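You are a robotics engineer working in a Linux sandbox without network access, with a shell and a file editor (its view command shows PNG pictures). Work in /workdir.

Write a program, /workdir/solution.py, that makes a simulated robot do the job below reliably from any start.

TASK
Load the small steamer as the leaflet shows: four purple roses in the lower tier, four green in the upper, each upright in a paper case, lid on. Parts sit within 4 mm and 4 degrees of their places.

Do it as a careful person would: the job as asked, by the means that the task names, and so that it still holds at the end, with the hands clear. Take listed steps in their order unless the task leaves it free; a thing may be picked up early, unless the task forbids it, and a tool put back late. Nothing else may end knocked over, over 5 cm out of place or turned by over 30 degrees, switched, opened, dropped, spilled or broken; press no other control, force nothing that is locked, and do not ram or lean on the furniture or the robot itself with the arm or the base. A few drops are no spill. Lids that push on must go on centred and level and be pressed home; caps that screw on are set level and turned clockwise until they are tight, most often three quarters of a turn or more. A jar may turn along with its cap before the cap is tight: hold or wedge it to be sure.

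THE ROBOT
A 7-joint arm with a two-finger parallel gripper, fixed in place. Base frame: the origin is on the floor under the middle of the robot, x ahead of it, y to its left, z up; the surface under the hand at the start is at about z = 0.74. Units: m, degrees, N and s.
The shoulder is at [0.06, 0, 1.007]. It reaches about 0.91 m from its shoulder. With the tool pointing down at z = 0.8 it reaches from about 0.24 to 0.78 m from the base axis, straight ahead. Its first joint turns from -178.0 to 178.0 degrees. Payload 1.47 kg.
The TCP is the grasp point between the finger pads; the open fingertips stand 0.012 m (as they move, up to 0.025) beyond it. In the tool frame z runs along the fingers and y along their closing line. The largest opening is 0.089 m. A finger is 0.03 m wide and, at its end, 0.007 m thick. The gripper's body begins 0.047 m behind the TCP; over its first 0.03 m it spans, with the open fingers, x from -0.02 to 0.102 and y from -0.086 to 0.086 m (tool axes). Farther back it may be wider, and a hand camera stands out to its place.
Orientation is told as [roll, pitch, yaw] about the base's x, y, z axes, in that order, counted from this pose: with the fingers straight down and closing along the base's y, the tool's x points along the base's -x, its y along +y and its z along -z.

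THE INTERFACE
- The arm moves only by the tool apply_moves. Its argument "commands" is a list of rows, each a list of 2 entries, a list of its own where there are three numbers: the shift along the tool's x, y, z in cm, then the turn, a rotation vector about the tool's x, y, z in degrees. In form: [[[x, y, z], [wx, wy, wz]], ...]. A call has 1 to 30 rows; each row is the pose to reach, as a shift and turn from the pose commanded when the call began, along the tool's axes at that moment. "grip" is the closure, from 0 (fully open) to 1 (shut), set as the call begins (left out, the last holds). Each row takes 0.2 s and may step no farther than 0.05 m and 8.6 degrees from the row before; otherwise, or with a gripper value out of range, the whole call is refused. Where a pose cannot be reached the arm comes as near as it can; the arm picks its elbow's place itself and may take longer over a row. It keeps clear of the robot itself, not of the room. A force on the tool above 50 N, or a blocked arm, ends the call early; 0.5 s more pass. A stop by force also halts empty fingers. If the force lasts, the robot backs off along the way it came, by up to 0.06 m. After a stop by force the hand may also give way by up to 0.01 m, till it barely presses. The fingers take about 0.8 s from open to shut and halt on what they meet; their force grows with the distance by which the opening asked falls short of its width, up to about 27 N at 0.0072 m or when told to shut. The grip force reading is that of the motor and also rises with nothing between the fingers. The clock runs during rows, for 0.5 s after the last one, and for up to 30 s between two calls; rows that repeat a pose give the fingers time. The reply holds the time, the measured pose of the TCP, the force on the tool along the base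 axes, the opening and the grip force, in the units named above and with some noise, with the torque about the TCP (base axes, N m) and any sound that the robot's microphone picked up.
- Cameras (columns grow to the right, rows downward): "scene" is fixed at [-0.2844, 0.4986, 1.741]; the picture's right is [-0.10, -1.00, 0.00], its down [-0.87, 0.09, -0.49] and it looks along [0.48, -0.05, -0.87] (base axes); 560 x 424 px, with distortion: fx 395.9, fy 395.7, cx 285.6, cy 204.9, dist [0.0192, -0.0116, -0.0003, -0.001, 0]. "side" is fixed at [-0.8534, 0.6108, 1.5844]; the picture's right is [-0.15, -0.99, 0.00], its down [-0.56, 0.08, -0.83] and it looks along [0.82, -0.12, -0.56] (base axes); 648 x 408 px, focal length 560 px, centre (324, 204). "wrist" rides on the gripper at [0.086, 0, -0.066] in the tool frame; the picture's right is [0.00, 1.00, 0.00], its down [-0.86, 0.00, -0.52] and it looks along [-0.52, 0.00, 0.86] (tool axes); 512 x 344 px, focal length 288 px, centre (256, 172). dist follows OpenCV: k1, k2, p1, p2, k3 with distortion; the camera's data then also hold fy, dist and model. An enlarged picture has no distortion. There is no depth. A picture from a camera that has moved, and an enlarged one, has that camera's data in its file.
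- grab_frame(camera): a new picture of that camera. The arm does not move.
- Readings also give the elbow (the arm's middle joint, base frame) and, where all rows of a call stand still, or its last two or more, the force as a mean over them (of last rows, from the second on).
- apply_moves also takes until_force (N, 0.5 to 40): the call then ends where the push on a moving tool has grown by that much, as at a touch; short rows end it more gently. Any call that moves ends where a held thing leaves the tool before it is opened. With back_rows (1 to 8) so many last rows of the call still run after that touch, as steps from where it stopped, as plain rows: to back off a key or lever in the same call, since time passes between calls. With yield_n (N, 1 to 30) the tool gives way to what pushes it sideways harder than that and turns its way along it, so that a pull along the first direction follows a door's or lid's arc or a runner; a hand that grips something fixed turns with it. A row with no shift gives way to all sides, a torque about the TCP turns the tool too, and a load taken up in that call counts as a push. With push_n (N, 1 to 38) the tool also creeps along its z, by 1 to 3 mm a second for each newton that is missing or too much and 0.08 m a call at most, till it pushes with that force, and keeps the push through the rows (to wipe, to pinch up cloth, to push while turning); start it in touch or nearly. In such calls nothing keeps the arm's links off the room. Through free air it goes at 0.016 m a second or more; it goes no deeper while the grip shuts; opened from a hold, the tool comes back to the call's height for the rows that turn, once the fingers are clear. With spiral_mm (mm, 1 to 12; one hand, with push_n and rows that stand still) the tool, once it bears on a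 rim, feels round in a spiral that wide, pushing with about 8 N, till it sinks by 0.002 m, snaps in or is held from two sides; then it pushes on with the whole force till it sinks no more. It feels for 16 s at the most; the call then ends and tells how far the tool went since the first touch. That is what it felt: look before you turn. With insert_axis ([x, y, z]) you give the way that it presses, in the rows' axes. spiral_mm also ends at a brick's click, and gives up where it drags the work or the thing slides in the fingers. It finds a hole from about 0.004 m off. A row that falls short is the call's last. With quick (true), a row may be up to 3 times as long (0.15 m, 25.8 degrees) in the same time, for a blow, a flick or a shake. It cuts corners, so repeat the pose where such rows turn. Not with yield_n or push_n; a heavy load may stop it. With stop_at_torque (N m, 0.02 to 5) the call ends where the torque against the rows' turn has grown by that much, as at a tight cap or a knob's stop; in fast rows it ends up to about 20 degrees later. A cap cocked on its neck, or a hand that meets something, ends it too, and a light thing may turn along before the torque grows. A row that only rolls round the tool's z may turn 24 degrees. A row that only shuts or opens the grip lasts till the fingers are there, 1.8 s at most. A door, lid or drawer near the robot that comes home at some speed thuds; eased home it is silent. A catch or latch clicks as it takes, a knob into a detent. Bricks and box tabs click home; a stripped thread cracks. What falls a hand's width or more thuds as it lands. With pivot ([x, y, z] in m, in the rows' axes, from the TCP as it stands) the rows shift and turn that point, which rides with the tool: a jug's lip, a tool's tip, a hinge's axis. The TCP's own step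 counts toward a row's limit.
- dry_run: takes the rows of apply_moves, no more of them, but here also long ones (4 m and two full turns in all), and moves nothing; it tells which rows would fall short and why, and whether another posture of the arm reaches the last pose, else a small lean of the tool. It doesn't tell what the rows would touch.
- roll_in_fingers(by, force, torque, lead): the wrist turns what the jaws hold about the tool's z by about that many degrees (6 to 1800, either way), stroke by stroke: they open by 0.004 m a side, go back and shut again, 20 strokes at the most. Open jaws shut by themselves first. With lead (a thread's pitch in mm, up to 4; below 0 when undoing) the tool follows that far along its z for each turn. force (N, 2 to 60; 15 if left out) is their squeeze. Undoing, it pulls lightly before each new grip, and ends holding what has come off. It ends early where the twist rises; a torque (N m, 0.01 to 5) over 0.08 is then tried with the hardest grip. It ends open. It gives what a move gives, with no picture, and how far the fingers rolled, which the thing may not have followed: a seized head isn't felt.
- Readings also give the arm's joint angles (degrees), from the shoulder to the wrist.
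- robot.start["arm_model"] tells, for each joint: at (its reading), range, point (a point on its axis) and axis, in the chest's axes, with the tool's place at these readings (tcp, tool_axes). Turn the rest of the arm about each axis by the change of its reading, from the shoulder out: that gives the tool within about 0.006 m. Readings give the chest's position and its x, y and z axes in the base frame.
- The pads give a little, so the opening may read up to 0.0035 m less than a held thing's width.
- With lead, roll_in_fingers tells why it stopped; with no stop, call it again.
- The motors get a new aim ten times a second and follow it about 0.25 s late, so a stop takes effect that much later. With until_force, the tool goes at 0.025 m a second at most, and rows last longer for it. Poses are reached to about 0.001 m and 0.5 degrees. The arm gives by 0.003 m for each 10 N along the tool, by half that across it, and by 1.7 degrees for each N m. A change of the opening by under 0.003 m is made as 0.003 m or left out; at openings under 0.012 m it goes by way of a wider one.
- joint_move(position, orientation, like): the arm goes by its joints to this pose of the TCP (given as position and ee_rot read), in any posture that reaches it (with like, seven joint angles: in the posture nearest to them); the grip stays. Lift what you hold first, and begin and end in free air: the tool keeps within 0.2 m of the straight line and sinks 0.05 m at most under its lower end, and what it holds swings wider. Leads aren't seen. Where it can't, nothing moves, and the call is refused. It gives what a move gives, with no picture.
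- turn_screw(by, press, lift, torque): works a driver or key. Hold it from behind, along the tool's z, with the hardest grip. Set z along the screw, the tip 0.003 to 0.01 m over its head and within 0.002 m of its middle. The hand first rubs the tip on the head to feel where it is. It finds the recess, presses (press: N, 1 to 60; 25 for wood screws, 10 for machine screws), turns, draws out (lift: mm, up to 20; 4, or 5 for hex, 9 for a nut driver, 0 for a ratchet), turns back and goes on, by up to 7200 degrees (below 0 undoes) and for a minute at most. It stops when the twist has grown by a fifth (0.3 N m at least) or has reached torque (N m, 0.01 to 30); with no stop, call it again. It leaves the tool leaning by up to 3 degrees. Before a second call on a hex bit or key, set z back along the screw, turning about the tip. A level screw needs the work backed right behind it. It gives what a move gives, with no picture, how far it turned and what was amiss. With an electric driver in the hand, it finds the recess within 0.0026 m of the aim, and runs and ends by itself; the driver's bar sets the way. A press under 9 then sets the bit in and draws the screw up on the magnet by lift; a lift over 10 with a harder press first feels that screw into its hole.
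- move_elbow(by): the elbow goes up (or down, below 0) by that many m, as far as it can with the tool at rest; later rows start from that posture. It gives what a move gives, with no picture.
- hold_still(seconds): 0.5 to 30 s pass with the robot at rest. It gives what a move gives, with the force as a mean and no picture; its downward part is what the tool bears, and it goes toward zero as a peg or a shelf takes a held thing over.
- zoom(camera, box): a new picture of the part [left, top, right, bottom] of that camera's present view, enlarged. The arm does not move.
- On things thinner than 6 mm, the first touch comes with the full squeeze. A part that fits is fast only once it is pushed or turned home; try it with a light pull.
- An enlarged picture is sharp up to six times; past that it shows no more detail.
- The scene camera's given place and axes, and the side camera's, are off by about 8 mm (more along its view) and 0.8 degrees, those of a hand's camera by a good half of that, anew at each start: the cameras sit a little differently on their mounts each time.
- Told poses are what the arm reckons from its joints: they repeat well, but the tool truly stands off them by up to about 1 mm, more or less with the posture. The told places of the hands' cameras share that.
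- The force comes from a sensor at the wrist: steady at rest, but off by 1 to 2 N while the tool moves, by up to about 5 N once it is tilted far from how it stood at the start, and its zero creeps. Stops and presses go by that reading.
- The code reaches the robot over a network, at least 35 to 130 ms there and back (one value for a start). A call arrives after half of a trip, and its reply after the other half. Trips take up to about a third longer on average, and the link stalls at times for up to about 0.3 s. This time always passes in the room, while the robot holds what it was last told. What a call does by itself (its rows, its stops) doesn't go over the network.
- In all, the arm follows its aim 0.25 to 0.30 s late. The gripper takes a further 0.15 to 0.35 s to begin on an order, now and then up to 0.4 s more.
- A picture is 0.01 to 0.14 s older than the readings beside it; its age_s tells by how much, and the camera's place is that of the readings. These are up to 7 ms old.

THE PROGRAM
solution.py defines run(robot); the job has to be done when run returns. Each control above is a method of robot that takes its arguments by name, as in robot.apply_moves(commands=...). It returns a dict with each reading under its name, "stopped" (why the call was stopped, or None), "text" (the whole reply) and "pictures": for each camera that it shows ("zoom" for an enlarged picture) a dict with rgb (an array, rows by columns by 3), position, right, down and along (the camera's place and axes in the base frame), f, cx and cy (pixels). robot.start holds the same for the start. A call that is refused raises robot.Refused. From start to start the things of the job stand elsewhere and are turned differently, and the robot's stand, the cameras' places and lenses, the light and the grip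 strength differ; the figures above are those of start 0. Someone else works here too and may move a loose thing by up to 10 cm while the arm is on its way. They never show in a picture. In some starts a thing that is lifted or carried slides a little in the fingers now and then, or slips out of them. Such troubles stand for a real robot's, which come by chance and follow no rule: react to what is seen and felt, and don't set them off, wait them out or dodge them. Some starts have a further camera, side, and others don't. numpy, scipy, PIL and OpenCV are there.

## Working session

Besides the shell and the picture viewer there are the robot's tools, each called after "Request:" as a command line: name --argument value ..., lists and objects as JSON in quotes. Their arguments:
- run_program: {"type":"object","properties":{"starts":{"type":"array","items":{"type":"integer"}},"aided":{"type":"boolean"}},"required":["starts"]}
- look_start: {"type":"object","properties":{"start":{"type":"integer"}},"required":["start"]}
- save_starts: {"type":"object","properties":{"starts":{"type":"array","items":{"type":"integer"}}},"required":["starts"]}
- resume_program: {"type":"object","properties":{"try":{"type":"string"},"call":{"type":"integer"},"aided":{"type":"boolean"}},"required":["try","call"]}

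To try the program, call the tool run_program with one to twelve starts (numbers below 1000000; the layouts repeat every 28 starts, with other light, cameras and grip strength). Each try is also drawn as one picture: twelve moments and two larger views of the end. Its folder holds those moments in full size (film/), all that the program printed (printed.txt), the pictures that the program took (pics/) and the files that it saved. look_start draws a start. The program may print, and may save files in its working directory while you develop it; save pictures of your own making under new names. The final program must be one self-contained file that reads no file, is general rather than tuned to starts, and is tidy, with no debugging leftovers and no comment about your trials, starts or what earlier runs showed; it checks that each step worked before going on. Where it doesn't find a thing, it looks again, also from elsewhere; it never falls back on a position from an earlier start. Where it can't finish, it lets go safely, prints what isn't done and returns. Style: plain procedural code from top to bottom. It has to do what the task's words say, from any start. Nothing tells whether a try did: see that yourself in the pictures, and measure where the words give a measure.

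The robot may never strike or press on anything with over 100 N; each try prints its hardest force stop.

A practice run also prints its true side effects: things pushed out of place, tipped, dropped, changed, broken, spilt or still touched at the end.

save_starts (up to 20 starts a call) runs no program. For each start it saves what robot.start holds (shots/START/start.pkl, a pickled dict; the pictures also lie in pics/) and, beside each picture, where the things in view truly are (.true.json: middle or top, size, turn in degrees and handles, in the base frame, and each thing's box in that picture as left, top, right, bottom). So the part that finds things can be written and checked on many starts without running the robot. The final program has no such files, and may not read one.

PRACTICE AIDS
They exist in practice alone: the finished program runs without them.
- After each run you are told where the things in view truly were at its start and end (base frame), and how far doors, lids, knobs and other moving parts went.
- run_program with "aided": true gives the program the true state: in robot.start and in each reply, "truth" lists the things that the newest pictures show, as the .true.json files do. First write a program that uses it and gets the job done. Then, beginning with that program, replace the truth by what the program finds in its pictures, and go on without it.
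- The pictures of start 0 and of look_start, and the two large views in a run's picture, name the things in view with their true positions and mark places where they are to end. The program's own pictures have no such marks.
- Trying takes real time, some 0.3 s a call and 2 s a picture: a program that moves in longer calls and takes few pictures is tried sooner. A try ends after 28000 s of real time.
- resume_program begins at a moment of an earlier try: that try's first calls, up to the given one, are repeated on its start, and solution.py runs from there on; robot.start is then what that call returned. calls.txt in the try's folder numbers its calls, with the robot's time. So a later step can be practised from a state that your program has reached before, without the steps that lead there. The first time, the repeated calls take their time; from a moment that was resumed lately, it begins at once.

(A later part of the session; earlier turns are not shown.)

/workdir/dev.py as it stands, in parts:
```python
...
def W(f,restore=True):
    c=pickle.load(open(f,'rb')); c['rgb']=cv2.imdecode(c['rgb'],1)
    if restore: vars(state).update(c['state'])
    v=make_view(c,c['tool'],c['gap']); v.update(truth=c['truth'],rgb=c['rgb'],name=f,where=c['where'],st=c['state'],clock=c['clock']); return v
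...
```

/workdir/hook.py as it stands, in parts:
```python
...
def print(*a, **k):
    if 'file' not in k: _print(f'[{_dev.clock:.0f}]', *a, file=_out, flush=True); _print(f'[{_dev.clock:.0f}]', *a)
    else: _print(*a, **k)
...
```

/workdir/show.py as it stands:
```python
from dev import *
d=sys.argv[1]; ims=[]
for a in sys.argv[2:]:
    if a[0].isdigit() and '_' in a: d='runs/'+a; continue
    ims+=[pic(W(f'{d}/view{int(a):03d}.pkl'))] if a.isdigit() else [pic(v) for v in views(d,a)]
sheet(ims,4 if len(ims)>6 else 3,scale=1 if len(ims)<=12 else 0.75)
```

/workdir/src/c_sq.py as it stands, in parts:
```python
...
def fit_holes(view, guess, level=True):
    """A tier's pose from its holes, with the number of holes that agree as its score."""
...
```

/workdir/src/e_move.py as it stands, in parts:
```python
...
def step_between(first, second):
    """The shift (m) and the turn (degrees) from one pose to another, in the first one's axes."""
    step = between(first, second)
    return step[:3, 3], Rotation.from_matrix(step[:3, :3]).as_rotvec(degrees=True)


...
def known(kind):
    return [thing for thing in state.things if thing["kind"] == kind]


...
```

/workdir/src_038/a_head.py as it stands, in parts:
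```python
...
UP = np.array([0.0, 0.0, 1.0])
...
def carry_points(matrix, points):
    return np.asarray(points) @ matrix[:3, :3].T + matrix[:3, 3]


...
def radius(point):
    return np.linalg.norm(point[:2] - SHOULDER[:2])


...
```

Request:
run_program --starts '[1,2,4,5,6,7,9,10,66,74]' --aided true

```text
start 1: the program ran to its end; ended at 383 s after 194 calls; force stops 0; side effects: none; picture: runs/039_start1/film.png
truly, at the start (base frame, m): small steamer pan middle [0.671, -0.03, 0.77], turned -84.0 degrees; small steamer tier middle [0.661, 0.239, 0.776], turned -89.0 degrees; paper case middle [0.5, 0.118, 0.748], turned -88.0 degrees; purple dough rose middle [0.603, -0.207, 0.758], turned 121.0 degrees; paper case middle [0.513, 0.2, 0.748], turned -79.0 degrees; purple dough rose middle [0.714, -0.202, 0.758], turned 116.0 degrees; paper case middle [0.487, 0.295, 0.748], turned -79.0 degrees; purple dough rose middle [0.552, -0.397, 0.758], turned -66.0 degrees; paper case middle [0.496, 0.526, 0.748], turned -140.0 degrees; purple dough rose middle [0.491, -0.186, 0.758], turned -10.0 degrees; small steamer tier middle [0.737, -0.447, 0.776], turned 85.0 degrees; paper case middle [0.39, 0.147, 0.748], turned -102.0 degrees; green dough rose middle [0.453, -0.275, 0.758], turned -142.0 degrees; paper case middle [0.683, 0.416, 0.748], turned -46.0 degrees; green dough rose middle [0.368, -0.224, 0.758], turned -134.0 degrees; paper case middle [0.398, 0.24, 0.748], turned -66.0 degrees
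truly, at the end (base frame, m): small steamer pan middle [0.671, -0.03, 0.77], turned -84.0 degrees; small steamer tier middle [0.672, -0.031, 0.825], turned 96.0 degrees; paper case middle [0.5, 0.118, 0.748], turned -88.0 degrees; purple dough rose middle [0.603, -0.207, 0.758], turned 121.0 degrees; paper case middle [0.513, 0.2, 0.748], turned -79.0 degrees; purple dough rose middle [0.714, -0.202, 0.758], turned 116.0 degrees; paper case middle [0.487, 0.295, 0.748], turned -79.0 degrees; purple dough rose middle [0.552, -0.397, 0.758], turned -66.0 degrees; paper case middle [0.496, 0.526, 0.748], turned -140.0 degrees; purple dough rose middle [0.491, -0.186, 0.758], turned -10.0 degrees; small steamer tier middle [0.672, -0.031, 0.886], turned 96.0 degrees; paper case middle [0.39, 0.147, 0.748], turned -102.0 degrees; green dough rose middle [0.453, -0.275, 0.758], turned -142.0 degrees; paper case middle [0.683, 0.416, 0.748], turned -46.0 degrees; green dough rose middle [0.368, -0.224, 0.758], turned -134.0 degrees; paper case middle [0.398, 0.24, 0.748], turned -66.0 degrees
[91] TODO ['off', 'shallow', 'drop']
[120] MISCHIEF 1 off
[146] Setback: the tier test
[206] MISCHIEF shallow
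[217] Setback: the tier is not in the hand
[319] MISCHIEF 3 drop
[330] Setback: the lid is not in the hand
[380] RESULT True

start 2: the program ran to its end; ended at 495 s after 253 calls; force stops 0; side effects: mini tier is still touched; picture: runs/039_start2/film.png
truly, at the start (base frame, m): small steamer pan middle [0.595, 0.458, 0.77], turned -45.0 degrees; small steamer tier middle [0.392, 0.614, 0.776], turned -43.0 degrees; paper case middle [0.332, 0.437, 0.748], turned -41.0 degrees; purple dough rose middle [0.677, 0.028, 0.758], turned 148.0 degrees; paper case middle [0.292, 0.512, 0.748], turned -37.0 degrees; purple dough rose middle [0.634, 0.184, 0.758], turned -53.0 degrees; paper case middle [0.219, 0.585, 0.748], turned -11.0 degrees; purple dough rose middle [0.872, 0.121, 0.758], turned 55.0 degrees; paper case middle [0.031, 0.66, 0.748], turned 21.0 degrees; purple dough rose middle [0.837, 0.055, 0.758], turned 44.0 degrees; small steamer tier middle [0.752, 0.25, 0.776], turned -45.0 degrees; paper case middle [0.248, 0.414, 0.748], turned -144.0 degrees; green dough rose middle [0.565, 0.224, 0.758], turned -80.0 degrees; paper case middle [0.242, 0.742, 0.748], turned 130.0 degrees; green dough rose middle [0.501, 0.132, 0.758], turned 127.0 degrees; paper case middle [0.146, 0.495, 0.748], turned -7.0 degrees
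truly, at the end (base frame, m): small steamer pan middle [0.61, 0.454, 0.77], turned -40.0 degrees; small steamer tier middle [0.611, 0.454, 0.825], turned -40.0 degrees; paper case middle [0.332, 0.437, 0.748], turned -41.0 degrees; purple dough rose middle [0.677, 0.028, 0.758], turned 148.0 degrees; paper case middle [0.292, 0.512, 0.748], turned -37.0 degrees; purple dough rose middle [0.634, 0.184, 0.758], turned -53.0 degrees; paper case middle [0.219, 0.585, 0.748], turned -11.0 degrees; purple dough rose middle [0.872, 0.121, 0.758], turned 55.0 degrees; paper case middle [0.031, 0.66, 0.748], turned 21.0 degrees; purple dough rose middle [0.837, 0.055, 0.758], turned 44.0 degrees; small steamer tier middle [0.375, 0.374, 1.047], turned 40.0 degrees; paper case middle [0.248, 0.414, 0.748], turned -144.0 degrees; green dough rose middle [0.565, 0.224, 0.758], turned -80.0 degrees; paper case middle [0.242, 0.742, 0.748], turned 130.0 degrees; green dough rose middle [0.501, 0.132, 0.758], turned 127.0 degrees; paper case middle [0.146, 0.495, 0.748], turned -7.0 degrees
[52] TODO ['off', 'drop', 'off']
[83] MISCHIEF 1 off
[109] MISCHIEF push 3.36793920611837
[115] Setback: the hand touched something on its way down
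[117] MISCHIEF push 3.36793920611837
[123] Setback: the hand touched something on its way down
[125] MISCHIEF push 3.36793920611837
[130] Setback: the hand touched something on its way down
[132] MISCHIEF push 3.36793920611837
[138] Setback: the hand touched something on its way down
[140] MISCHIEF push 3.36793920611837
[145] Setback: the hand touched something on its way down
[147] MISCHIEF push 3.36793920611837
[152] Setback: the hand touched something on its way down
[154] MISCHIEF push 3.36793920611837
[160] Setback: the hand touched something on its way down
[162] MISCHIEF push 3.36793920611837
[167] Setback: the hand touched something on its way down
[169] MISCHIEF push 3.36793920611837
[175] Setback: the hand touched something on its way down
[177] MISCHIEF push 3.36793920611837
[182] Setback: the hand touched something on its way down
[184] MISCHIEF push 3.36793920611837
[190] Setback: the hand touched something on its way down
[192] MISCHIEF push 3.36793920611837
[197] Setback: the hand touched something on its way down
[227] MISCHIEF 2 drop
[251] Setback: the arm was held up
[257] Setback: the tier touched something on its way
[258] Setback: the tier touched something on its way
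[259] Setback: the tier touched something on its way
[261] Setback: the tier touched something on its way
[262] Setback: the tier is not in the hand
[297] Setback: something is in the way on the steamer
[335] Setback: something is in the way on the steamer
[372] Setback: something is in the way on the steamer
[409] Setback: something is in the way on the steamer
[447] Setback: something is in the way on the steamer
[488] Setback: something is in the way on the steamer
[488] RESULT False

start 4: the program ran to its end; ended at 503 s after 264 calls; force stops 0; side effects: none; picture: runs/039_start4/film.png
truly, at the start (base frame, m): small steamer pan middle [0.525, 0.513, 0.77], turned -44.0 degrees; small steamer tier middle [0.327, 0.674, 0.776], turned -45.0 degrees; paper case middle [0.461, 0.182, 0.748], turned -156.0 degrees; purple dough rose middle [0.605, 0.264, 0.758], turned 19.0 degrees; paper case middle [0.021, 0.697, 0.748], turned -52.0 degrees; purple dough rose middle [0.638, 0.082, 0.758], turned -124.0 degrees; paper case middle [0.13, 0.745, 0.748], turned 77.0 degrees; purple dough rose middle [0.664, 0.156, 0.758], turned -150.0 degrees; paper case middle [0.155, 0.592, 0.748], turned 40.0 degrees; purple dough rose middle [0.741, 0.119, 0.758], turned -80.0 degrees; small steamer tier middle [0.864, 0.249, 0.776], turned 138.0 degrees; paper case middle [0.26, 0.415, 0.748], turned -87.0 degrees; green dough rose middle [0.721, 0.401, 0.758], turned -162.0 degrees; paper case middle [0.322, 0.489, 0.748], turned -41.0 degrees; green dough rose middle [0.524, 0.123, 0.758], turned 91.0 degrees; paper case middle [-0.032, 0.626, 0.748], turned -47.0 degrees
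truly, at the end (base frame, m): small steamer pan middle [0.524, 0.513, 0.77], turned -45.0 degrees; small steamer tier middle [0.524, 0.514, 0.825], turned -45.0 degrees; paper case middle [0.461, 0.182, 0.748], turned -156.0 degrees; purple dough rose middle [0.605, 0.264, 0.758], turned 19.0 degrees; paper case middle [0.021, 0.697, 0.748], turned -52.0 degrees; purple dough rose middle [0.638, 0.082, 0.758], turned -124.0 degrees; paper case middle [0.13, 0.745, 0.748], turned 77.0 degrees; purple dough rose middle [0.664, 0.156, 0.758], turned -150.0 degrees; paper case middle [0.155, 0.592, 0.748], turned 40.0 degrees; purple dough rose middle [0.741, 0.119, 0.758], turned -80.0 degrees; small steamer tier middle [0.523, 0.513, 0.886], turned 135.0 degrees; paper case middle [0.26, 0.415, 0.748], turned -87.0 degrees; green dough rose middle [0.721, 0.401, 0.758], turned -162.0 degrees; paper case middle [0.322, 0.489, 0.748], turned -41.0 degrees; green dough rose middle [0.524, 0.123, 0.758], turned 91.0 degrees; paper case middle [-0.032, 0.626, 0.748], turned -47.0 degrees
[76] TODO ['off', 'off', 'off']
[109] MISCHIEF 1 off
[201] MISCHIEF 2 off
[367] MISCHIEF 3 off
[382] Setback: the lid test
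[500] RESULT True

start 5: the program ran to its end; ended at 428 s after 223 calls; force stops 0; side effects: none; picture: runs/039_start5/film.png
truly, at the start (base frame, m): small steamer pan middle [0.551, 0.385, 0.77], turned -46.0 degrees; small steamer tier middle [0.353, 0.563, 0.776], turned -41.0 degrees; paper case middle [0.323, 0.322, 0.748], turned 52.0 degrees; purple dough rose middle [0.63, 0.131, 0.758], turned -38.0 degrees; paper case middle [0.267, 0.439, 0.748], turned 6.0 degrees; purple dough rose middle [0.658, -0.016, 0.758], turned -36.0 degrees; paper case middle [0.047, 0.463, 0.748], turned -131.0 degrees; purple dough rose middle [0.751, -0.181, 0.758], turned -80.0 degrees; paper case middle [0.168, 0.481, 0.748], turned -33.0 degrees; purple dough rose middle [0.531, 0.154, 0.758], turned 72.0 degrees; small steamer tier middle [0.81, 0.109, 0.776], turned -129.0 degrees; paper case middle [0.235, 0.266, 0.748], turned 35.0 degrees; green dough rose middle [0.343, 0.092, 0.758], turned -47.0 degrees; paper case middle [0.168, 0.321, 0.748], turned -30.0 degrees; green dough rose middle [0.495, 0.086, 0.758], turned 158.0 degrees; paper case middle [0.115, 0.406, 0.748], turned -19.0 degrees
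truly, at the end (base frame, m): small steamer pan middle [0.551, 0.385, 0.77], turned -46.0 degrees; small steamer tier middle [0.552, 0.386, 0.825], turned -45.0 degrees; paper case middle [0.323, 0.322, 0.748], turned 52.0 degrees; purple dough rose middle [0.63, 0.131, 0.758], turned -38.0 degrees; paper case middle [0.267, 0.439, 0.748], turned 6.0 degrees; purple dough rose middle [0.658, -0.016, 0.758], turned -36.0 degrees; paper case middle [0.047, 0.463, 0.748], turned -131.0 degrees; purple dough rose middle [0.751, -0.181, 0.758], turned -80.0 degrees; paper case middle [0.168, 0.481, 0.748], turned -33.0 degrees; purple dough rose middle [0.531, 0.154, 0.758], turned 72.0 degrees; small steamer tier middle [0.551, 0.387, 0.886], turned -45.0 degrees; paper case middle [0.235, 0.266, 0.748], turned 35.0 degrees; green dough rose middle [0.343, 0.092, 0.758], turned -47.0 degrees; paper case middle [0.168, 0.321, 0.748], turned -30.0 degrees; green dough rose middle [0.495, 0.086, 0.758], turned 158.0 degrees; paper case middle [0.115, 0.406, 0.748], turned -19.0 degrees
[120] TODO ['drop', 'off', 'drop']
[151] MISCHIEF 1 drop
[170] Setback: the tier is not in the hand
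[239] MISCHIEF 2 off
[330] MISCHIEF 3 drop
[342] Setback: the lid is not in the hand
[374] Setback: the lid has slid in the fingers
[424] RESULT True

start 6: the program ran to its end; ended at 387 s after 204 calls; force stops 0; side effects: none; picture: runs/039_start6/film.png
truly, at the start (base frame, m): small steamer pan middle [0.552, 0.384, 0.77], turned -47.0 degrees; small steamer tier middle [0.339, 0.55, 0.776], turned -57.0 degrees; paper case middle [0.28, 0.277, 0.748], turned -30.0 degrees; purple dough rose middle [0.506, 0.079, 0.758], turned -36.0 degrees; paper case middle [0.277, 0.384, 0.748], turned -42.0 degrees; purple dough rose middle [0.576, 0.135, 0.758], turned -59.0 degrees; paper case middle [0.148, 0.496, 0.748], turned -9.0 degrees; purple dough rose middle [0.659, -0.087, 0.758], turned 150.0 degrees; paper case middle [0.204, 0.677, 0.748], turned -132.0 degrees; purple dough rose middle [0.84, -0.096, 0.758], turned -11.0 degrees; small steamer tier middle [0.769, 0.087, 0.776], turned 139.0 degrees; paper case middle [0.119, 0.4, 0.748], turned 53.0 degrees; green dough rose middle [0.483, -0.005, 0.758], turned 64.0 degrees; paper case middle [0.169, 0.331, 0.748], turned -24.0 degrees; green dough rose middle [0.557, 0.033, 0.758], turned -127.0 degrees; paper case middle [0.045, 0.545, 0.748], turned 155.0 degrees
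truly, at the end (base frame, m): small steamer pan middle [0.552, 0.384, 0.77], turned -47.0 degrees; small steamer tier middle [0.553, 0.384, 0.825], turned 134.0 degrees; paper case middle [0.28, 0.277, 0.748], turned -30.0 degrees; purple dough rose middle [0.506, 0.079, 0.758], turned -36.0 degrees; paper case middle [0.277, 0.384, 0.748], turned -42.0 degrees; purple dough rose middle [0.576, 0.135, 0.758], turned -59.0 degrees; paper case middle [0.148, 0.496, 0.748], turned -9.0 degrees; purple dough rose middle [0.659, -0.087, 0.758], turned 150.0 degrees; paper case middle [0.204, 0.677, 0.748], turned -132.0 degrees; purple dough rose middle [0.84, -0.096, 0.758], turned -11.0 degrees; small steamer tier middle [0.553, 0.385, 0.886], turned 133.0 degrees; paper case middle [0.119, 0.4, 0.748], turned 53.0 degrees; green dough rose middle [0.483, -0.005, 0.758], turned 64.0 degrees; paper case middle [0.169, 0.331, 0.748], turned -24.0 degrees; green dough rose middle [0.557, 0.033, 0.758], turned -127.0 degrees; paper case middle [0.045, 0.545, 0.748], turned 155.0 degrees
[59] TODO ['shallow', 'off', 'drop']
[80] MISCHIEF shallow
[93] Setback: the tier is not in the hand
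[189] MISCHIEF 2 off
[215] Setback: the tier test
[287] MISCHIEF 3 drop
[299] Setback: the lid is not in the hand
[384] RESULT True

start 7: the program ran to its end; ended at 470 s after 228 calls; force stops 0; side effects: none; picture: runs/039_start7/film.png
truly, at the start (base frame, m): small steamer pan middle [0.595, 0.437, 0.77], turned -42.0 degrees; small steamer tier middle [0.381, 0.619, 0.776], turned -47.0 degrees; paper case middle [0.341, 0.432, 0.748], turned -177.0 degrees; purple dough rose middle [0.61, 0.212, 0.758], turned 23.0 degrees; paper case middle [0.249, 0.781, 0.748], turned -94.0 degrees; purple dough rose middle [0.71, 0.12, 0.758], turned 153.0 degrees; paper case middle [0.253, 0.531, 0.748], turned -127.0 degrees; purple dough rose middle [0.716, -0.117, 0.758], turned 110.0 degrees; paper case middle [0.208, 0.69, 0.748], turned 167.0 degrees; purple dough rose middle [0.86, 0.02, 0.758], turned 142.0 degrees; small steamer tier middle [0.797, 0.256, 0.776], turned -51.0 degrees; paper case middle [0.301, 0.329, 0.748], turned -48.0 degrees; green dough rose middle [0.527, 0.174, 0.758], turned -126.0 degrees; paper case middle [0.225, 0.386, 0.748], turned 33.0 degrees; green dough rose middle [0.608, 0.054, 0.758], turned 37.0 degrees; paper case middle [0.166, 0.488, 0.748], turned -29.0 degrees
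truly, at the end (base frame, m): small steamer pan middle [0.59, 0.432, 0.77], turned -41.0 degrees; small steamer tier middle [0.589, 0.431, 0.825], turned -41.0 degrees; paper case middle [0.341, 0.432, 0.748], turned -177.0 degrees; purple dough rose middle [0.61, 0.212, 0.758], turned 23.0 degrees; paper case middle [0.249, 0.781, 0.748], turned -94.0 degrees; purple dough rose middle [0.71, 0.12, 0.758], turned 153.0 degrees; paper case middle [0.253, 0.531, 0.748], turned -127.0 degrees; purple dough rose middle [0.716, -0.117, 0.758], turned 110.0 degrees; paper case middle [0.208, 0.69, 0.748], turned 167.0 degrees; purple dough rose middle [0.86, 0.02, 0.758], turned 142.0 degrees; small steamer tier middle [0.589, 0.43, 0.886], turned -41.0 degrees; paper case middle [0.301, 0.329, 0.748], turned -48.0 degrees; green dough rose middle [0.527, 0.174, 0.758], turned -126.0 degrees; paper case middle [0.225, 0.386, 0.748], turned 33.0 degrees; green dough rose middle [0.608, 0.054, 0.758], turned 37.0 degrees; paper case middle [0.166, 0.488, 0.748], turned -29.0 degrees
[89] TODO ['shallow', 'drop', 'off']
[110] MISCHIEF shallow
[120] Setback: the tier is not in the hand
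[189] MISCHIEF push 3.3214542346167706
[196] Setback: the hand touched something on its way down
[198] MISCHIEF push 3.3214542346167706
[204] Setback: the hand touched something on its way down
[206] MISCHIEF push 3.3214542346167706
[212] Setback: the hand touched something on its way down
[214] MISCHIEF push 3.3214542346167706
[220] Setback: the hand touched something on its way down
[223] MISCHIEF push 3.3214542346167706
[229] Setback: the hand touched something on its way down
[231] MISCHIEF push 3.3214542346167706
[237] Setback: the hand touched something on its way down
[239] MISCHIEF push 3.3214542346167706
[245] Setback: the hand touched something on its way down
[248] MISCHIEF push 3.3214542346167706
[254] Setback: the hand touched something on its way down
[256] MISCHIEF push 3.3214542346167706
[262] Setback: the hand touched something on its way down
[264] MISCHIEF push 3.3214542346167706
[270] Setback: the hand touched something on its way down
[273] MISCHIEF push 3.3214542346167706
[279] Setback: the hand touched something on its way down
[281] MISCHIEF push 3.3214542346167706
[288] Setback: the hand touched something on its way down
[318] MISCHIEF 2 drop
[338] Setback: the tier is not in the hand
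[412] MISCHIEF 3 off
[467] RESULT True

start 9: the program ran to its end; ended at 636 s after 308 calls; force stops 0; side effects: mini tier is still touched; picture: runs/039_start9/film.png
truly, at the start (base frame, m): small steamer pan middle [0.525, 0.417, 0.77], turned -43.0 degrees; small steamer tier middle [0.303, 0.758, 0.776], turned -146.0 degrees; paper case middle [0.14, 0.443, 0.748], turned -156.0 degrees; purple dough rose middle [0.582, 0.157, 0.758], turned -146.0 degrees; paper case middle [0.169, 0.539, 0.748], turned 102.0 degrees; purple dough rose middle [0.616, -0.013, 0.758], turned 142.0 degrees; paper case middle [-0.08, 0.637, 0.748], turned -143.0 degrees; purple dough rose middle [0.798, -0.08, 0.758], turned 150.0 degrees; paper case middle [0.092, 0.601, 0.748], turned -7.0 degrees; purple dough rose middle [0.715, 0.066, 0.758], turned -146.0 degrees; small steamer tier middle [0.783, 0.233, 0.776], turned -42.0 degrees; paper case middle [0.204, 0.366, 0.748], turned -33.0 degrees; green dough rose middle [0.519, 0.207, 0.758], turned 23.0 degrees; paper case middle [0.342, 0.516, 0.748], turned -71.0 degrees; green dough rose middle [0.422, 0.156, 0.758], turned 29.0 degrees; paper case middle [0.012, 0.554, 0.748], turned 27.0 degrees
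truly, at the end (base frame, m): small steamer pan middle [0.506, 0.399, 0.77], turned -43.0 degrees; small steamer tier middle [0.374, 0.373, 1.046], turned -140.0 degrees; paper case middle [0.14, 0.443, 0.748], turned -156.0 degrees; purple dough rose middle [0.582, 0.157, 0.758], turned -146.0 degrees; paper case middle [0.169, 0.539, 0.748], turned 102.0 degrees; purple dough rose middle [0.616, -0.013, 0.758], turned 142.0 degrees; paper case middle [-0.08, 0.637, 0.748], turned -143.0 degrees; purple dough rose middle [0.798, -0.08, 0.758], turned 150.0 degrees; paper case middle [0.092, 0.601, 0.748], turned -7.0 degrees; purple dough rose middle [0.715, 0.066, 0.758], turned -146.0 degrees; small steamer tier middle [0.507, 0.399, 0.825], turned -43.0 degrees; paper case middle [0.204, 0.366, 0.748], turned -33.0 degrees; green dough rose middle [0.519, 0.207, 0.758], turned 23.0 degrees; paper case middle [0.342, 0.516, 0.748], turned -71.0 degrees; green dough rose middle [0.422, 0.156, 0.758], turned 29.0 degrees; paper case middle [0.012, 0.554, 0.748], turned 27.0 degrees
[100] TODO ['off', 'drop', 'drop']
[136] MISCHIEF 1 off
[160] Setback: the tier test
[206] MISCHIEF push 2.1841503498560364
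[214] Setback: the hand touched something on its way down
[216] MISCHIEF push 2.1841503498560364
[223] Setback: the hand touched something on its way down
[225] MISCHIEF push 2.1841503498560364
[232] Setback: the hand touched something on its way down
[234] MISCHIEF push 2.1841503498560364
[242] Setback: the hand touched something on its way down
[244] MISCHIEF push 2.1841503498560364
[251] Setback: the hand touched something on its way down
[254] MISCHIEF push 2.1841503498560364
[261] Setback: the hand touched something on its way down
[264] MISCHIEF push 2.1841503498560364
[271] Setback: the hand touched something on its way down
[273] MISCHIEF push 2.1841503498560364
[292] Setback: the steamer is not where it was
[323] MISCHIEF 2 drop
[353] Setback: the arm was held up
[359] Setback: the tier touched something on its way
[360] Setback: the tier touched something on its way
[362] Setback: the tier is not in the hand
[397] Setback: something is in the way on the steamer
[437] Setback: something is in the way on the steamer
[477] Setback: something is in the way on the steamer
[515] Setback: something is in the way on the steamer
[551] Setback: something is in the way on the steamer
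[590] Setback: something is in the way on the steamer
[629] Setback: something is in the way on the steamer
[629] RESULT False

start 10: the program ran to its end; ended at 419 s after 206 calls; force stops 0; side effects: none; picture: runs/039_start10/film.png
truly, at the start (base frame, m): small steamer pan middle [0.615, 0.021, 0.77], turned -87.0 degrees; small steamer tier middle [0.667, 0.389, 0.776], turned -98.0 degrees; paper case middle [0.315, 0.28, 0.748], turned -88.0 degrees; purple dough rose middle [0.378, -0.29, 0.758], turned -162.0 degrees; paper case middle [0.41, 0.186, 0.748], turned 99.0 degrees; purple dough rose middle [0.604, -0.487, 0.758], turned 167.0 degrees; paper case middle [0.5, 0.344, 0.748], turned 66.0 degrees; purple dough rose middle [0.332, -0.412, 0.758], turned 52.0 degrees; paper case middle [0.5, 0.588, 0.748], turned -54.0 degrees; purple dough rose middle [0.515, -0.39, 0.758], turned -24.0 degrees; small steamer tier middle [0.66, -0.245, 0.776], turned -90.0 degrees; paper case middle [0.628, 0.202, 0.748], turned -107.0 degrees; green dough rose middle [0.509, -0.476, 0.758], turned 79.0 degrees; paper case middle [0.509, 0.426, 0.748], turned 5.0 degrees; green dough rose middle [0.479, -0.199, 0.758], turned -127.0 degrees; paper case middle [0.402, 0.357, 0.748], turned 108.0 degrees
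truly, at the end (base frame, m): small steamer pan middle [0.614, 0.021, 0.77], turned -86.0 degrees; small steamer tier middle [0.616, 0.021, 0.886], turned 94.0 degrees; paper case middle [0.315, 0.28, 0.748], turned -88.0 degrees; purple dough rose middle [0.378, -0.29, 0.758], turned -162.0 degrees; paper case middle [0.41, 0.186, 0.748], turned 99.0 degrees; purple dough rose middle [0.604, -0.487, 0.758], turned 167.0 degrees; paper case middle [0.5, 0.344, 0.748], turned 66.0 degrees; purple dough rose middle [0.332, -0.412, 0.758], turned 52.0 degrees; paper case middle [0.5, 0.588, 0.748], turned -54.0 degrees; purple dough rose middle [0.515, -0.39, 0.758], turned -24.0 degrees; small steamer tier middle [0.615, 0.021, 0.825], turned -86.0 degrees; paper case middle [0.628, 0.202, 0.748], turned -107.0 degrees; green dough rose middle [0.509, -0.476, 0.758], turned 79.0 degrees; paper case middle [0.509, 0.426, 0.748], turned 5.0 degrees; green dough rose middle [0.479, -0.199, 0.758], turned -127.0 degrees; paper case middle [0.402, 0.357, 0.748], turned 108.0 degrees
[128] TODO ['drop', 'shallow', 'drop']
[163] MISCHIEF 1 drop
[182] Setback: the tier is not in the hand
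[246] MISCHIEF shallow
[254] Setback: the tier is not in the hand
[354] MISCHIEF 3 drop
[366] Setback: the lid is not in the hand
[416] RESULT True

start 66: the program ran to its end; ended at 425 s after 214 calls; force stops 0; side effects: none; picture: runs/039_start66/film.png
truly, at the start (base frame, m): small steamer pan middle [0.615, 0.021, 0.77], turned -87.0 degrees; small steamer tier middle [0.667, 0.389, 0.776], turned -98.0 degrees; paper case middle [0.315, 0.28, 0.748], turned -88.0 degrees; purple dough rose middle [0.378, -0.29, 0.758], turned -162.0 degrees; paper case middle [0.41, 0.186, 0.748], turned 99.0 degrees; purple dough rose middle [0.604, -0.487, 0.758], turned 167.0 degrees; paper case middle [0.5, 0.344, 0.748], turned 66.0 degrees; purple dough rose middle [0.332, -0.412, 0.758], turned 52.0 degrees; paper case middle [0.5, 0.588, 0.748], turned -55.0 degrees; purple dough rose middle [0.515, -0.39, 0.758], turned -25.0 degrees; small steamer tier middle [0.66, -0.245, 0.776], turned -90.0 degrees; paper case middle [0.628, 0.202, 0.748], turned -107.0 degrees; green dough rose middle [0.509, -0.476, 0.758], turned 79.0 degrees; paper case middle [0.509, 0.426, 0.748], turned 5.0 degrees; green dough rose middle [0.479, -0.199, 0.758], turned -127.0 degrees; paper case middle [0.402, 0.357, 0.748], turned 108.0 degrees
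truly, at the end (base frame, m): small steamer pan middle [0.614, 0.02, 0.77], turned -86.0 degrees; small steamer tier middle [0.616, 0.019, 0.886], turned 94.0 degrees; paper case middle [0.315, 0.28, 0.748], turned -88.0 degrees; purple dough rose middle [0.378, -0.29, 0.758], turned -162.0 degrees; paper case middle [0.41, 0.186, 0.748], turned 99.0 degrees; purple dough rose middle [0.604, -0.487, 0.758], turned 167.0 degrees; paper case middle [0.5, 0.344, 0.748], turned 66.0 degrees; purple dough rose middle [0.332, -0.412, 0.758], turned 52.0 degrees; paper case middle [0.5, 0.588, 0.748], turned -55.0 degrees; purple dough rose middle [0.515, -0.39, 0.758], turned -25.0 degrees; small steamer tier middle [0.615, 0.019, 0.825], turned -86.0 degrees; paper case middle [0.628, 0.202, 0.748], turned -107.0 degrees; green dough rose middle [0.509, -0.476, 0.758], turned 79.0 degrees; paper case middle [0.509, 0.426, 0.748], turned 5.0 degrees; green dough rose middle [0.479, -0.199, 0.758], turned -127.0 degrees; paper case middle [0.402, 0.357, 0.748], turned 108.0 degrees
[133] TODO ['drop', 'off', 'off']
[169] MISCHIEF 1 drop
[188] Setback: the tier is not in the hand
[259] MISCHIEF 2 off
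[288] Setback: the tier test
[361] MISCHIEF 3 off
[375] Setback: the lid test
[422] RESULT True

start 74: the program ran to its end; ended at 407 s after 181 calls; force stops 0; side effects: none; picture: runs/039_start74/film.png
truly, at the start (base frame, m): small steamer pan middle [0.533, 0.433, 0.77], turned 47.0 degrees; small steamer tier middle [0.295, 0.698, 0.776], turned -43.0 degrees; paper case middle [0.348, 0.515, 0.748], turned 120.0 degrees; purple dough rose middle [0.431, 0.163, 0.758], turned 128.0 degrees; paper case middle [0.264, 0.473, 0.748], turned -13.0 degrees; purple dough rose middle [0.543, 0.169, 0.758], turned -138.0 degrees; paper case middle [0.185, 0.552, 0.748], turned -14.0 degrees; purple dough rose middle [0.648, 0.1, 0.758], turned -131.0 degrees; paper case middle [0.096, 0.688, 0.748], turned -24.0 degrees; purple dough rose middle [0.804, 0.102, 0.758], turned 177.0 degrees; small steamer tier middle [0.68, 0.248, 0.776], turned -45.0 degrees; paper case middle [0.207, 0.353, 0.748], turned -148.0 degrees; green dough rose middle [0.515, 0.074, 0.758], turned 58.0 degrees; paper case middle [0.159, 0.461, 0.748], turned -39.0 degrees; green dough rose middle [0.629, -0.085, 0.758], turned 2.0 degrees; paper case middle [0.048, 0.526, 0.748], turned -26.0 degrees
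truly, at the end (base frame, m): small steamer pan middle [0.531, 0.435, 0.77], turned 48.0 degrees; small steamer tier middle [0.295, 0.698, 0.776], turned -43.0 degrees; paper case middle [0.348, 0.515, 0.748], turned 120.0 degrees; purple dough rose middle [0.431, 0.163, 0.758], turned 128.0 degrees; paper case middle [0.264, 0.473, 0.748], turned -13.0 degrees; purple dough rose middle [0.543, 0.169, 0.758], turned -138.0 degrees; paper case middle [0.185, 0.552, 0.748], turned -14.0 degrees; purple dough rose middle [0.648, 0.1, 0.758], turned -131.0 degrees; paper case middle [0.096, 0.688, 0.748], turned -24.0 degrees; purple dough rose middle [0.804, 0.102, 0.758], turned 177.0 degrees; small steamer tier middle [0.643, 0.277, 0.783], turned -29.0 degrees; paper case middle [0.207, 0.353, 0.748], turned -148.0 degrees; green dough rose middle [0.515, 0.074, 0.758], turned 58.0 degrees; paper case middle [0.159, 0.461, 0.748], turned -39.0 degrees; green dough rose middle [0.629, -0.085, 0.758], turned 2.0 degrees; paper case middle [0.048, 0.526, 0.748], turned -26.0 degrees
[47] TODO ['shallow', 'drop', 'off']
[74] MISCHIEF shallow
[89] Setback: the tier is not in the hand
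[119] Setback: the tier has moved
[147] Setback: the tier has moved
[175] Setback: the tier has moved
[204] Setback: the tier has moved
[232] Setback: the tier has moved
[260] Setback: the tier has moved
[289] Setback: the tier has moved
[318] Setback: the tier has moved
[345] Setback: the tier has moved
[374] Setback: the tier has moved
[402] Setback: the tier has moved
[402] RESULT False
```

```bash
cd /workdir && cat > L <<'E'
#!/bin/bash
awk -v a=$2 -v b=$3 '{t=$1; gsub(/[\[\]]/,"",t); if (t+0>=a && t+0<=b) print}' runs/$1/log.txt | sed 's/q \[[^]]*\]//; s/cover\///; s/stack_on\///; s/seat_square\/seat_square/seat_square/; s/; the commanded pose is now the measured one//; s/  */ /g' | cut -c1-200
E
chmod +x L; ./L 039_start2 226 300;  ./L 039_start74 74 120
```

```text
[227] take_square/move 7 p [ 17. -62.] [660. 837.] err [ 0.3 -0.5 -0.6] 0.5 gap 0.0027 23.1 F [0.0, 0.2, -3.5] 
[227] MISCHIEF 2 drop
[230] seat_square/travel/rise/move 12 p [ 17. -62.] [659. 955.] err [-0.5 0.3 0.4] 0.2 gap 0.0027 23.4 F [-0.5, 0.1, -3.4] 
[242] seat_square/travel/move 18 p [ 40. -85.] [622. 954.] err [-0.8 -1.3 0.8] 0.6 gap 0.0032 23.8 F [0.0, -0.1, -3.2] 
[243] seat_square/travel/move 4 p [ 40. -85.] [623. 948.] err [ 0.2 -0.2 -0.5] 0.3 gap 0.0032 23.5 F [-0.2, 0.0, -3.0] 
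[243] VIEW 23 seat_square/measure_in_hand
[244] seat_square/set_gap 1 p [ 40. -85.] [624. 948.] err [0.1 1.1 0.2] 0.0 gap 0.04 0.0 F [-0.2, 0.2, 0.2] 
[246] seat_square/set_gap 1 p [ 40. -85.] [624. 948.] err [-0.1 -0.1 0. ] 0.0 gap 0.0024 22.8 F [-0.4, -0.4, -0.3] 
[247] seat_square/travel/rise/move 4 p [ 40. -85.] [623. 954.] err [ 0. -0.3 -0.1] 0.1 gap 0.0024 22.2 F [-0.1, 0.1, -1.9] 
[248] seat_square/travel/move 2 p [ 40. -85.] [623. 954.] err [0.3 0.1 0.1] 0.3 gap 0.0024 22.7 F [-0.1, 0.4, -1.2] 
[250] seat_square/travel/move 4 p [ 40. -85.] [622. 948.] err [-0.4 -0.4 -0.2] 0.2 gap 0.0024 22.4 F [-0.8, -0.2, -0.9] 
[250] VIEW 24 seat_square/measure_in_hand
[251] seat_square/settle/move 5 p [ 40. -85.] [624. 948.] err [ 0.9 0.4 13.7] 0.6 gap 0.0024 22.8 F [-5.8, -4.6, 16.6] 
[251] Setback: the arm was held up
[253] reput_down/travel/rise/move 4 p [ 40. -85.] [624. 948.] err [ 0. 0.1 -6.4] 0.2 gap 0.0024 22.9 F [-2.4, -2.2, 8.7] 
[254] reput_down/travel/rise/move 4 p [ 40. -85.] [624. 948.] err [-0.3 0.2 -6.3] 0.5 gap 0.0024 22.9 F [1.5, -0.1, 2.2] 
[256] reput_down/travel/rise/move 4 p [ 40. -85.] [623. 952.] err [-0.6 -0.2 -1.7] 0.4 gap 0.0024 22.6 F [-0.3, 0.2, -1.8] 
[257] reput_down/travel/move 18 p [ 40. -84.] [624. 953.] err [-150.9 206.8 -0.4] 0.4 gap 0.0027 22.6 F [-0.2, -0.5, -1.4] stopped in row 3: the force on the tool changed by as much as was asked; the 
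[257] Setback: the tier touched something on its way
[258] reput_down/travel/move 18 p [ 39. -84.] [625. 953.] err [-147.4 203.3 -0.3] 0.5 gap 0.0027 23.0 F [-0.2, -0.1, -2.1] stopped in row 3: the force on the tool changed by as much as was asked; the 
[258] Setback: the tier touched something on its way
[259] reput_down/travel/move 18 p [ 39. -83.] [625. 953.] err [-144.3 200.1 -0.5] 0.5 gap 0.0027 22.7 F [0.0, -0.4, -1.6] stopped in row 3: the force on the tool changed by as much as was asked; the c
[259] Setback: the tier touched something on its way
[261] reput_down/travel/move 17 p [ 38. -83.] [626. 953.] err [-141.8 198.4 -0.7] 0.5 gap 0.0027 23.3 F [-0.2, -0.2, -1.7] stopped in row 3: the force on the tool changed by as much as was asked; the 
[261] Setback: the tier touched something on its way
[262] reput_down/travel/move 17 p [ 38. -83.] [627. 954.] err [-139.1 196.3 0.5] 0.5 gap 0.0 20.9 F [-0.4, 0.1, 0.6] stopped in row 3: the force on the tool changed by as much as was asked; the comman
[262] Setback: the tier is not in the hand
[264] rerise/move 6 p [ 38. -83.] [ 626. 1010.] err [-0.7 0.3 -0.1] 0.1 gap 0.0 20.8 F [0.2, 0.0, -0.2] 
[268] relook_again/look_at/travel/move 19 p [39. 0.] [ 672. 1060.] err [0.2 0.4 0.2] 0.1 gap 0.0884 0.0 F [-0.8, 0.1, 0.3] 
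[268] VIEW 25 relook_again/look_at
[271] relook_again/look_at/travel/move 6 p [41. -0.] [ 667. 1100.] err [-1.1 0.1 -0.3] 0.2 gap 0.0884 0.1 F [-0.6, -0.1, 0.2] 
[271] VIEW 26 relook_again/look_at
[275] measure_on_steamer/measure_on_steamer/look_at/travel/move 8 p [39. 0.] [670. 985.] err [ 0.8 -0.3 -0.3] 0.1 gap 0.0884 0.1 F [-0.7, 0.3, 0.2] 
[275] VIEW 27 measure_on_steamer/measure_on_steamer/look_at
[275] seated tier [ 0.4 -0.4 -0.5] [ 0.52 0.19 -0.16] from pan [ 13.1 -10.3]
[279] take_square/travel/move 18 p [ 38. -77.] [627. 974.] err [-0.1 -0.4 0.5] 0.3 gap 0.0404 0.1 F [-0.5, -0.3, 0.0] 
[279] VIEW 28 take_square
[280] take_square/grasp/grasp/settle/move 2 p [ 38. -77.] [626. 973.] err [-0.1 -0.2 -0.8] 0.3 gap 0.0404 0.0 F [-0.2, -0.3, -0.1] 
[283] take_square/grasp/grasp/lower/move 6 p [ 38. -77.] [626. 922.] err [-0.3 0.6 0.2] 0.3 gap 0.0404 0.0 F [-0.2, 0.1, 0.3] 
[284] take_square/grasp/grasp/lower/move 3 p [ 38. -77.] [626. 919.] err [ 0.4 -0.7 0.5] 0.2 gap 0.0404 0.1 F [-0.4, -0.1, -0.1] 
[286] take_square/grasp/grasp/close_on/set_gap 1 p [ 38. -77.] [627. 919.] err [-0.1 1. 0.1] 0.1 gap 0.0032 23.5 F [-0.1, -0.2, 0.0] 
[290] take_square/move 7 p [ 38. -77.] [626. 948.] err [-0.3 -0.3 -0.9] 0.3 gap 0.0027 24.2 F [-0.4, 0.0, -3.2] 
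[291] seat_square/travel/rise/move 4 p [ 38. -77.] [625. 956.] err [-0.7 -0.5 -0. ] 0.0 gap 0.0027 24.2 F [-0.3, -0.3, -3.2] 
[293] seat_square/travel/move 6 p [ 40. -85.] [623. 954.] err [ 0.4 -0.1 0.4] 0.4 gap 0.0032 23.7 F [-0.2, 0.2, -3.7] 
[294] seat_square/travel/move 4 p [ 40. -85.] [623. 948.] err [0.4 0.1 0.1] 0.4 gap 0.0032 23.1 F [-0.2, -0.2, -3.4] 
[294] VIEW 29 seat_square/measure_in_hand
[296] seat_square/settle/move 5 p [ 40. -86.] [622. 936.] err [-0.8 -0.2 0.4] 0.2 gap 0.0032 23.1 F [-0.2, 0.1, -3.3] 
[297] seat_square/lower/move 5 p [ 40. -86.] [624. 930.] err [0.1 0.9 8.3] 0.2 gap 0.0032 23.6 F [-0.8, 0.5, -2.0] stopped in row 4: the force on the tool changed by as much as was asked; the commande
[297] Setback: something is in the way on the steamer
[299] reput_down/travel/rise/move 7 p [ 40. -86.] [624. 955.] err [-0.3 0. -0.2] 0.5 gap 0.0032 23.6 F [-0.4, -0.3, -3.4] 
[74] take_square/travel/move 24 p [ 18. -63.] [593. 861.] err [ 0.7 -0.8 -0.9] 0.2 gap 0.04 0.1 F [0.1, 0.0, 0.4] 
[74] VIEW 15 take_square
[74] MISCHIEF shallow
[75] take_square/grasp/grasp/settle/move 2 p [ 19. -63.] [592. 861.] err [0.1 0.4 0.2] 0.4 gap 0.04 0.1 F [-0.1, 0.1, 0.4] 
[77] take_square/grasp/grasp/lower/move 5 p [ 19. -63.] [591. 836.] err [-0.3 -0.2 0.4] 0.4 gap 0.04 0.0 F [-0.1, -0.1, 0.5] 
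[78] take_square/grasp/grasp/lower/move 3 p [ 19. -63.] [591. 832.] err [-0.3 0.9 -0.5] 0.3 gap 0.04 0.1 F [-0.2, 0.0, 0.3] 
[80] take_square/grasp/grasp/close_on/set_gap 1 p [ 19. -63.] [592. 832.] err [0.1 0. 0. ] 0.1 gap 0.0029 25.2 F [0.0, 0.0, 0.4] 
[84] take_square/move 7 p [ 19. -63.] [592. 862.] err [ 0.7 -0.7 0.2] 0.1 gap 0.0033 25.7 F [0.1, 0.0, -1.9] 
[86] seat_square/travel/rise/move 8 p [ 19. -63.] [592. 905.] err [-0.4 0.2 0.5] 0.1 gap 0.004 25.3 F [0.0, -0.3, -1.8] 
[89] seat_square/travel/move 20 p [ 22. -47.] [605. 905.] err [ 25.5 -150.3 0.9] 72.8 gap 0.0 22.7 F [-0.2, 0.0, 0.1] stopped in row 7: the force on the tool changed by as much as was asked; the comma
[89] Setback: the tier is not in the hand
[91] rerise/move 6 p [ 22. -47.] [606. 959.] err [ 0.6 -0.3 -0.3] 0.1 gap 0.0 22.3 F [-0.2, 0.1, 0.2] 
[94] relook_again/look_at/travel/move 14 p [27. -0.] [ 630. 1059.] err [-0.1 -0.2 -0.2] 0.6 gap 0.0889 0.1 F [-0.2, -0.1, 0.1] 
[94] VIEW 16 relook_again/look_at
[98] measure_pan/measure/look_at/travel/move 11 p [ 44. -46.] [626. 943.] err [-1.3 0.1 0.8] 0.5 gap 0.0889 0.0 F [0.0, -0.1, 0.0] 
[98] VIEW 17 measure_pan/measure/look_at
[103] measure_pan/measure/look_at/travel/move 19 p [41. 46.] [628. 943.] err [0.9 0.2 0.3] 0.2 gap 0.0889 0.0 F [-0.2, 0.1, 0.2] 
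[103] VIEW 18 measure_pan/measure/look_at
[109] measure/look_at/travel/move 23 p [ 27. -46.] [631. 943.] err [-0.6 -0.1 0.3] 0.2 gap 0.0889 0.1 F [-0.1, 0.1, 0.1] 
[109] VIEW 19 measure/look_at
[113] measure/look_at/travel/move 19 p [24. 46.] [631. 943.] err [-0.4 -0.5 0.2] 0.3 gap 0.0889 0.1 F [-0.2, 0.3, 0.3] 
[113] VIEW 20 measure/look_at
[119] take_square/travel/move 22 p [ 21. -49.] [581. 862.] err [ 0.3 0.6 -0.2] 0.1 gap 0.04 0.1 F [0.0, 0.1, 0.2] 
[119] VIEW 21 take_square
[119] Setback: the tier has moved
```

```bash
cd /workdir && python show.py runs/039_start74 16 19 20 21 && cat > t4.py <<'E'
from dev import *
for n in (19,20,21):
    v=W(f'runs/039_start74/view{n:03d}.pkl'); t=min(known('tier'),key=lambda t:radius(t['pose'][:3,3]))
    s=fit_holes(v,t['pose'],level=False); print(n,t['pose'][:3,3]*1000,s['score'],step_between(t['pose'],s['pose']),carry_points(s['pose'],UP*0.036)*1000,[(t['centre'],t['yaw'],t.get('tilt')) for t in v['truth'] if 'tier' in t['name']])
E
python t4.py
```

```text
19 [643.76 277.11 740.  ] 46 (array([0.  , 0.  , 0.01]), array([-0.25, -4.87, -0.04])) [643.58 276.57 782.23] [([0.295, 0.698, 0.776], -43.0, 0), ([0.643, 0.277, 0.783], -29.0, 5)]
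20 [643.76 277.11 740.  ] 44 (array([0.  , 0.  , 0.01]), array([ 0.34, -5.38, -0.02])) [643.75 276.74 782.83] [([0.295, 0.698, 0.776], -43.0, 0), ([0.643, 0.277, 0.783], -29.0, 5)]
21 [643.25 277.93 740.  ] 41 (array([0.  , 0.  , 0.01]), array([-0.14, -5.83, -0.18])) [643.09 276.64 782.69] [([0.295, 0.698, 0.776], -43.0, 0), ([0.643, 0.277, 0.783], -29.0, 5)]
```

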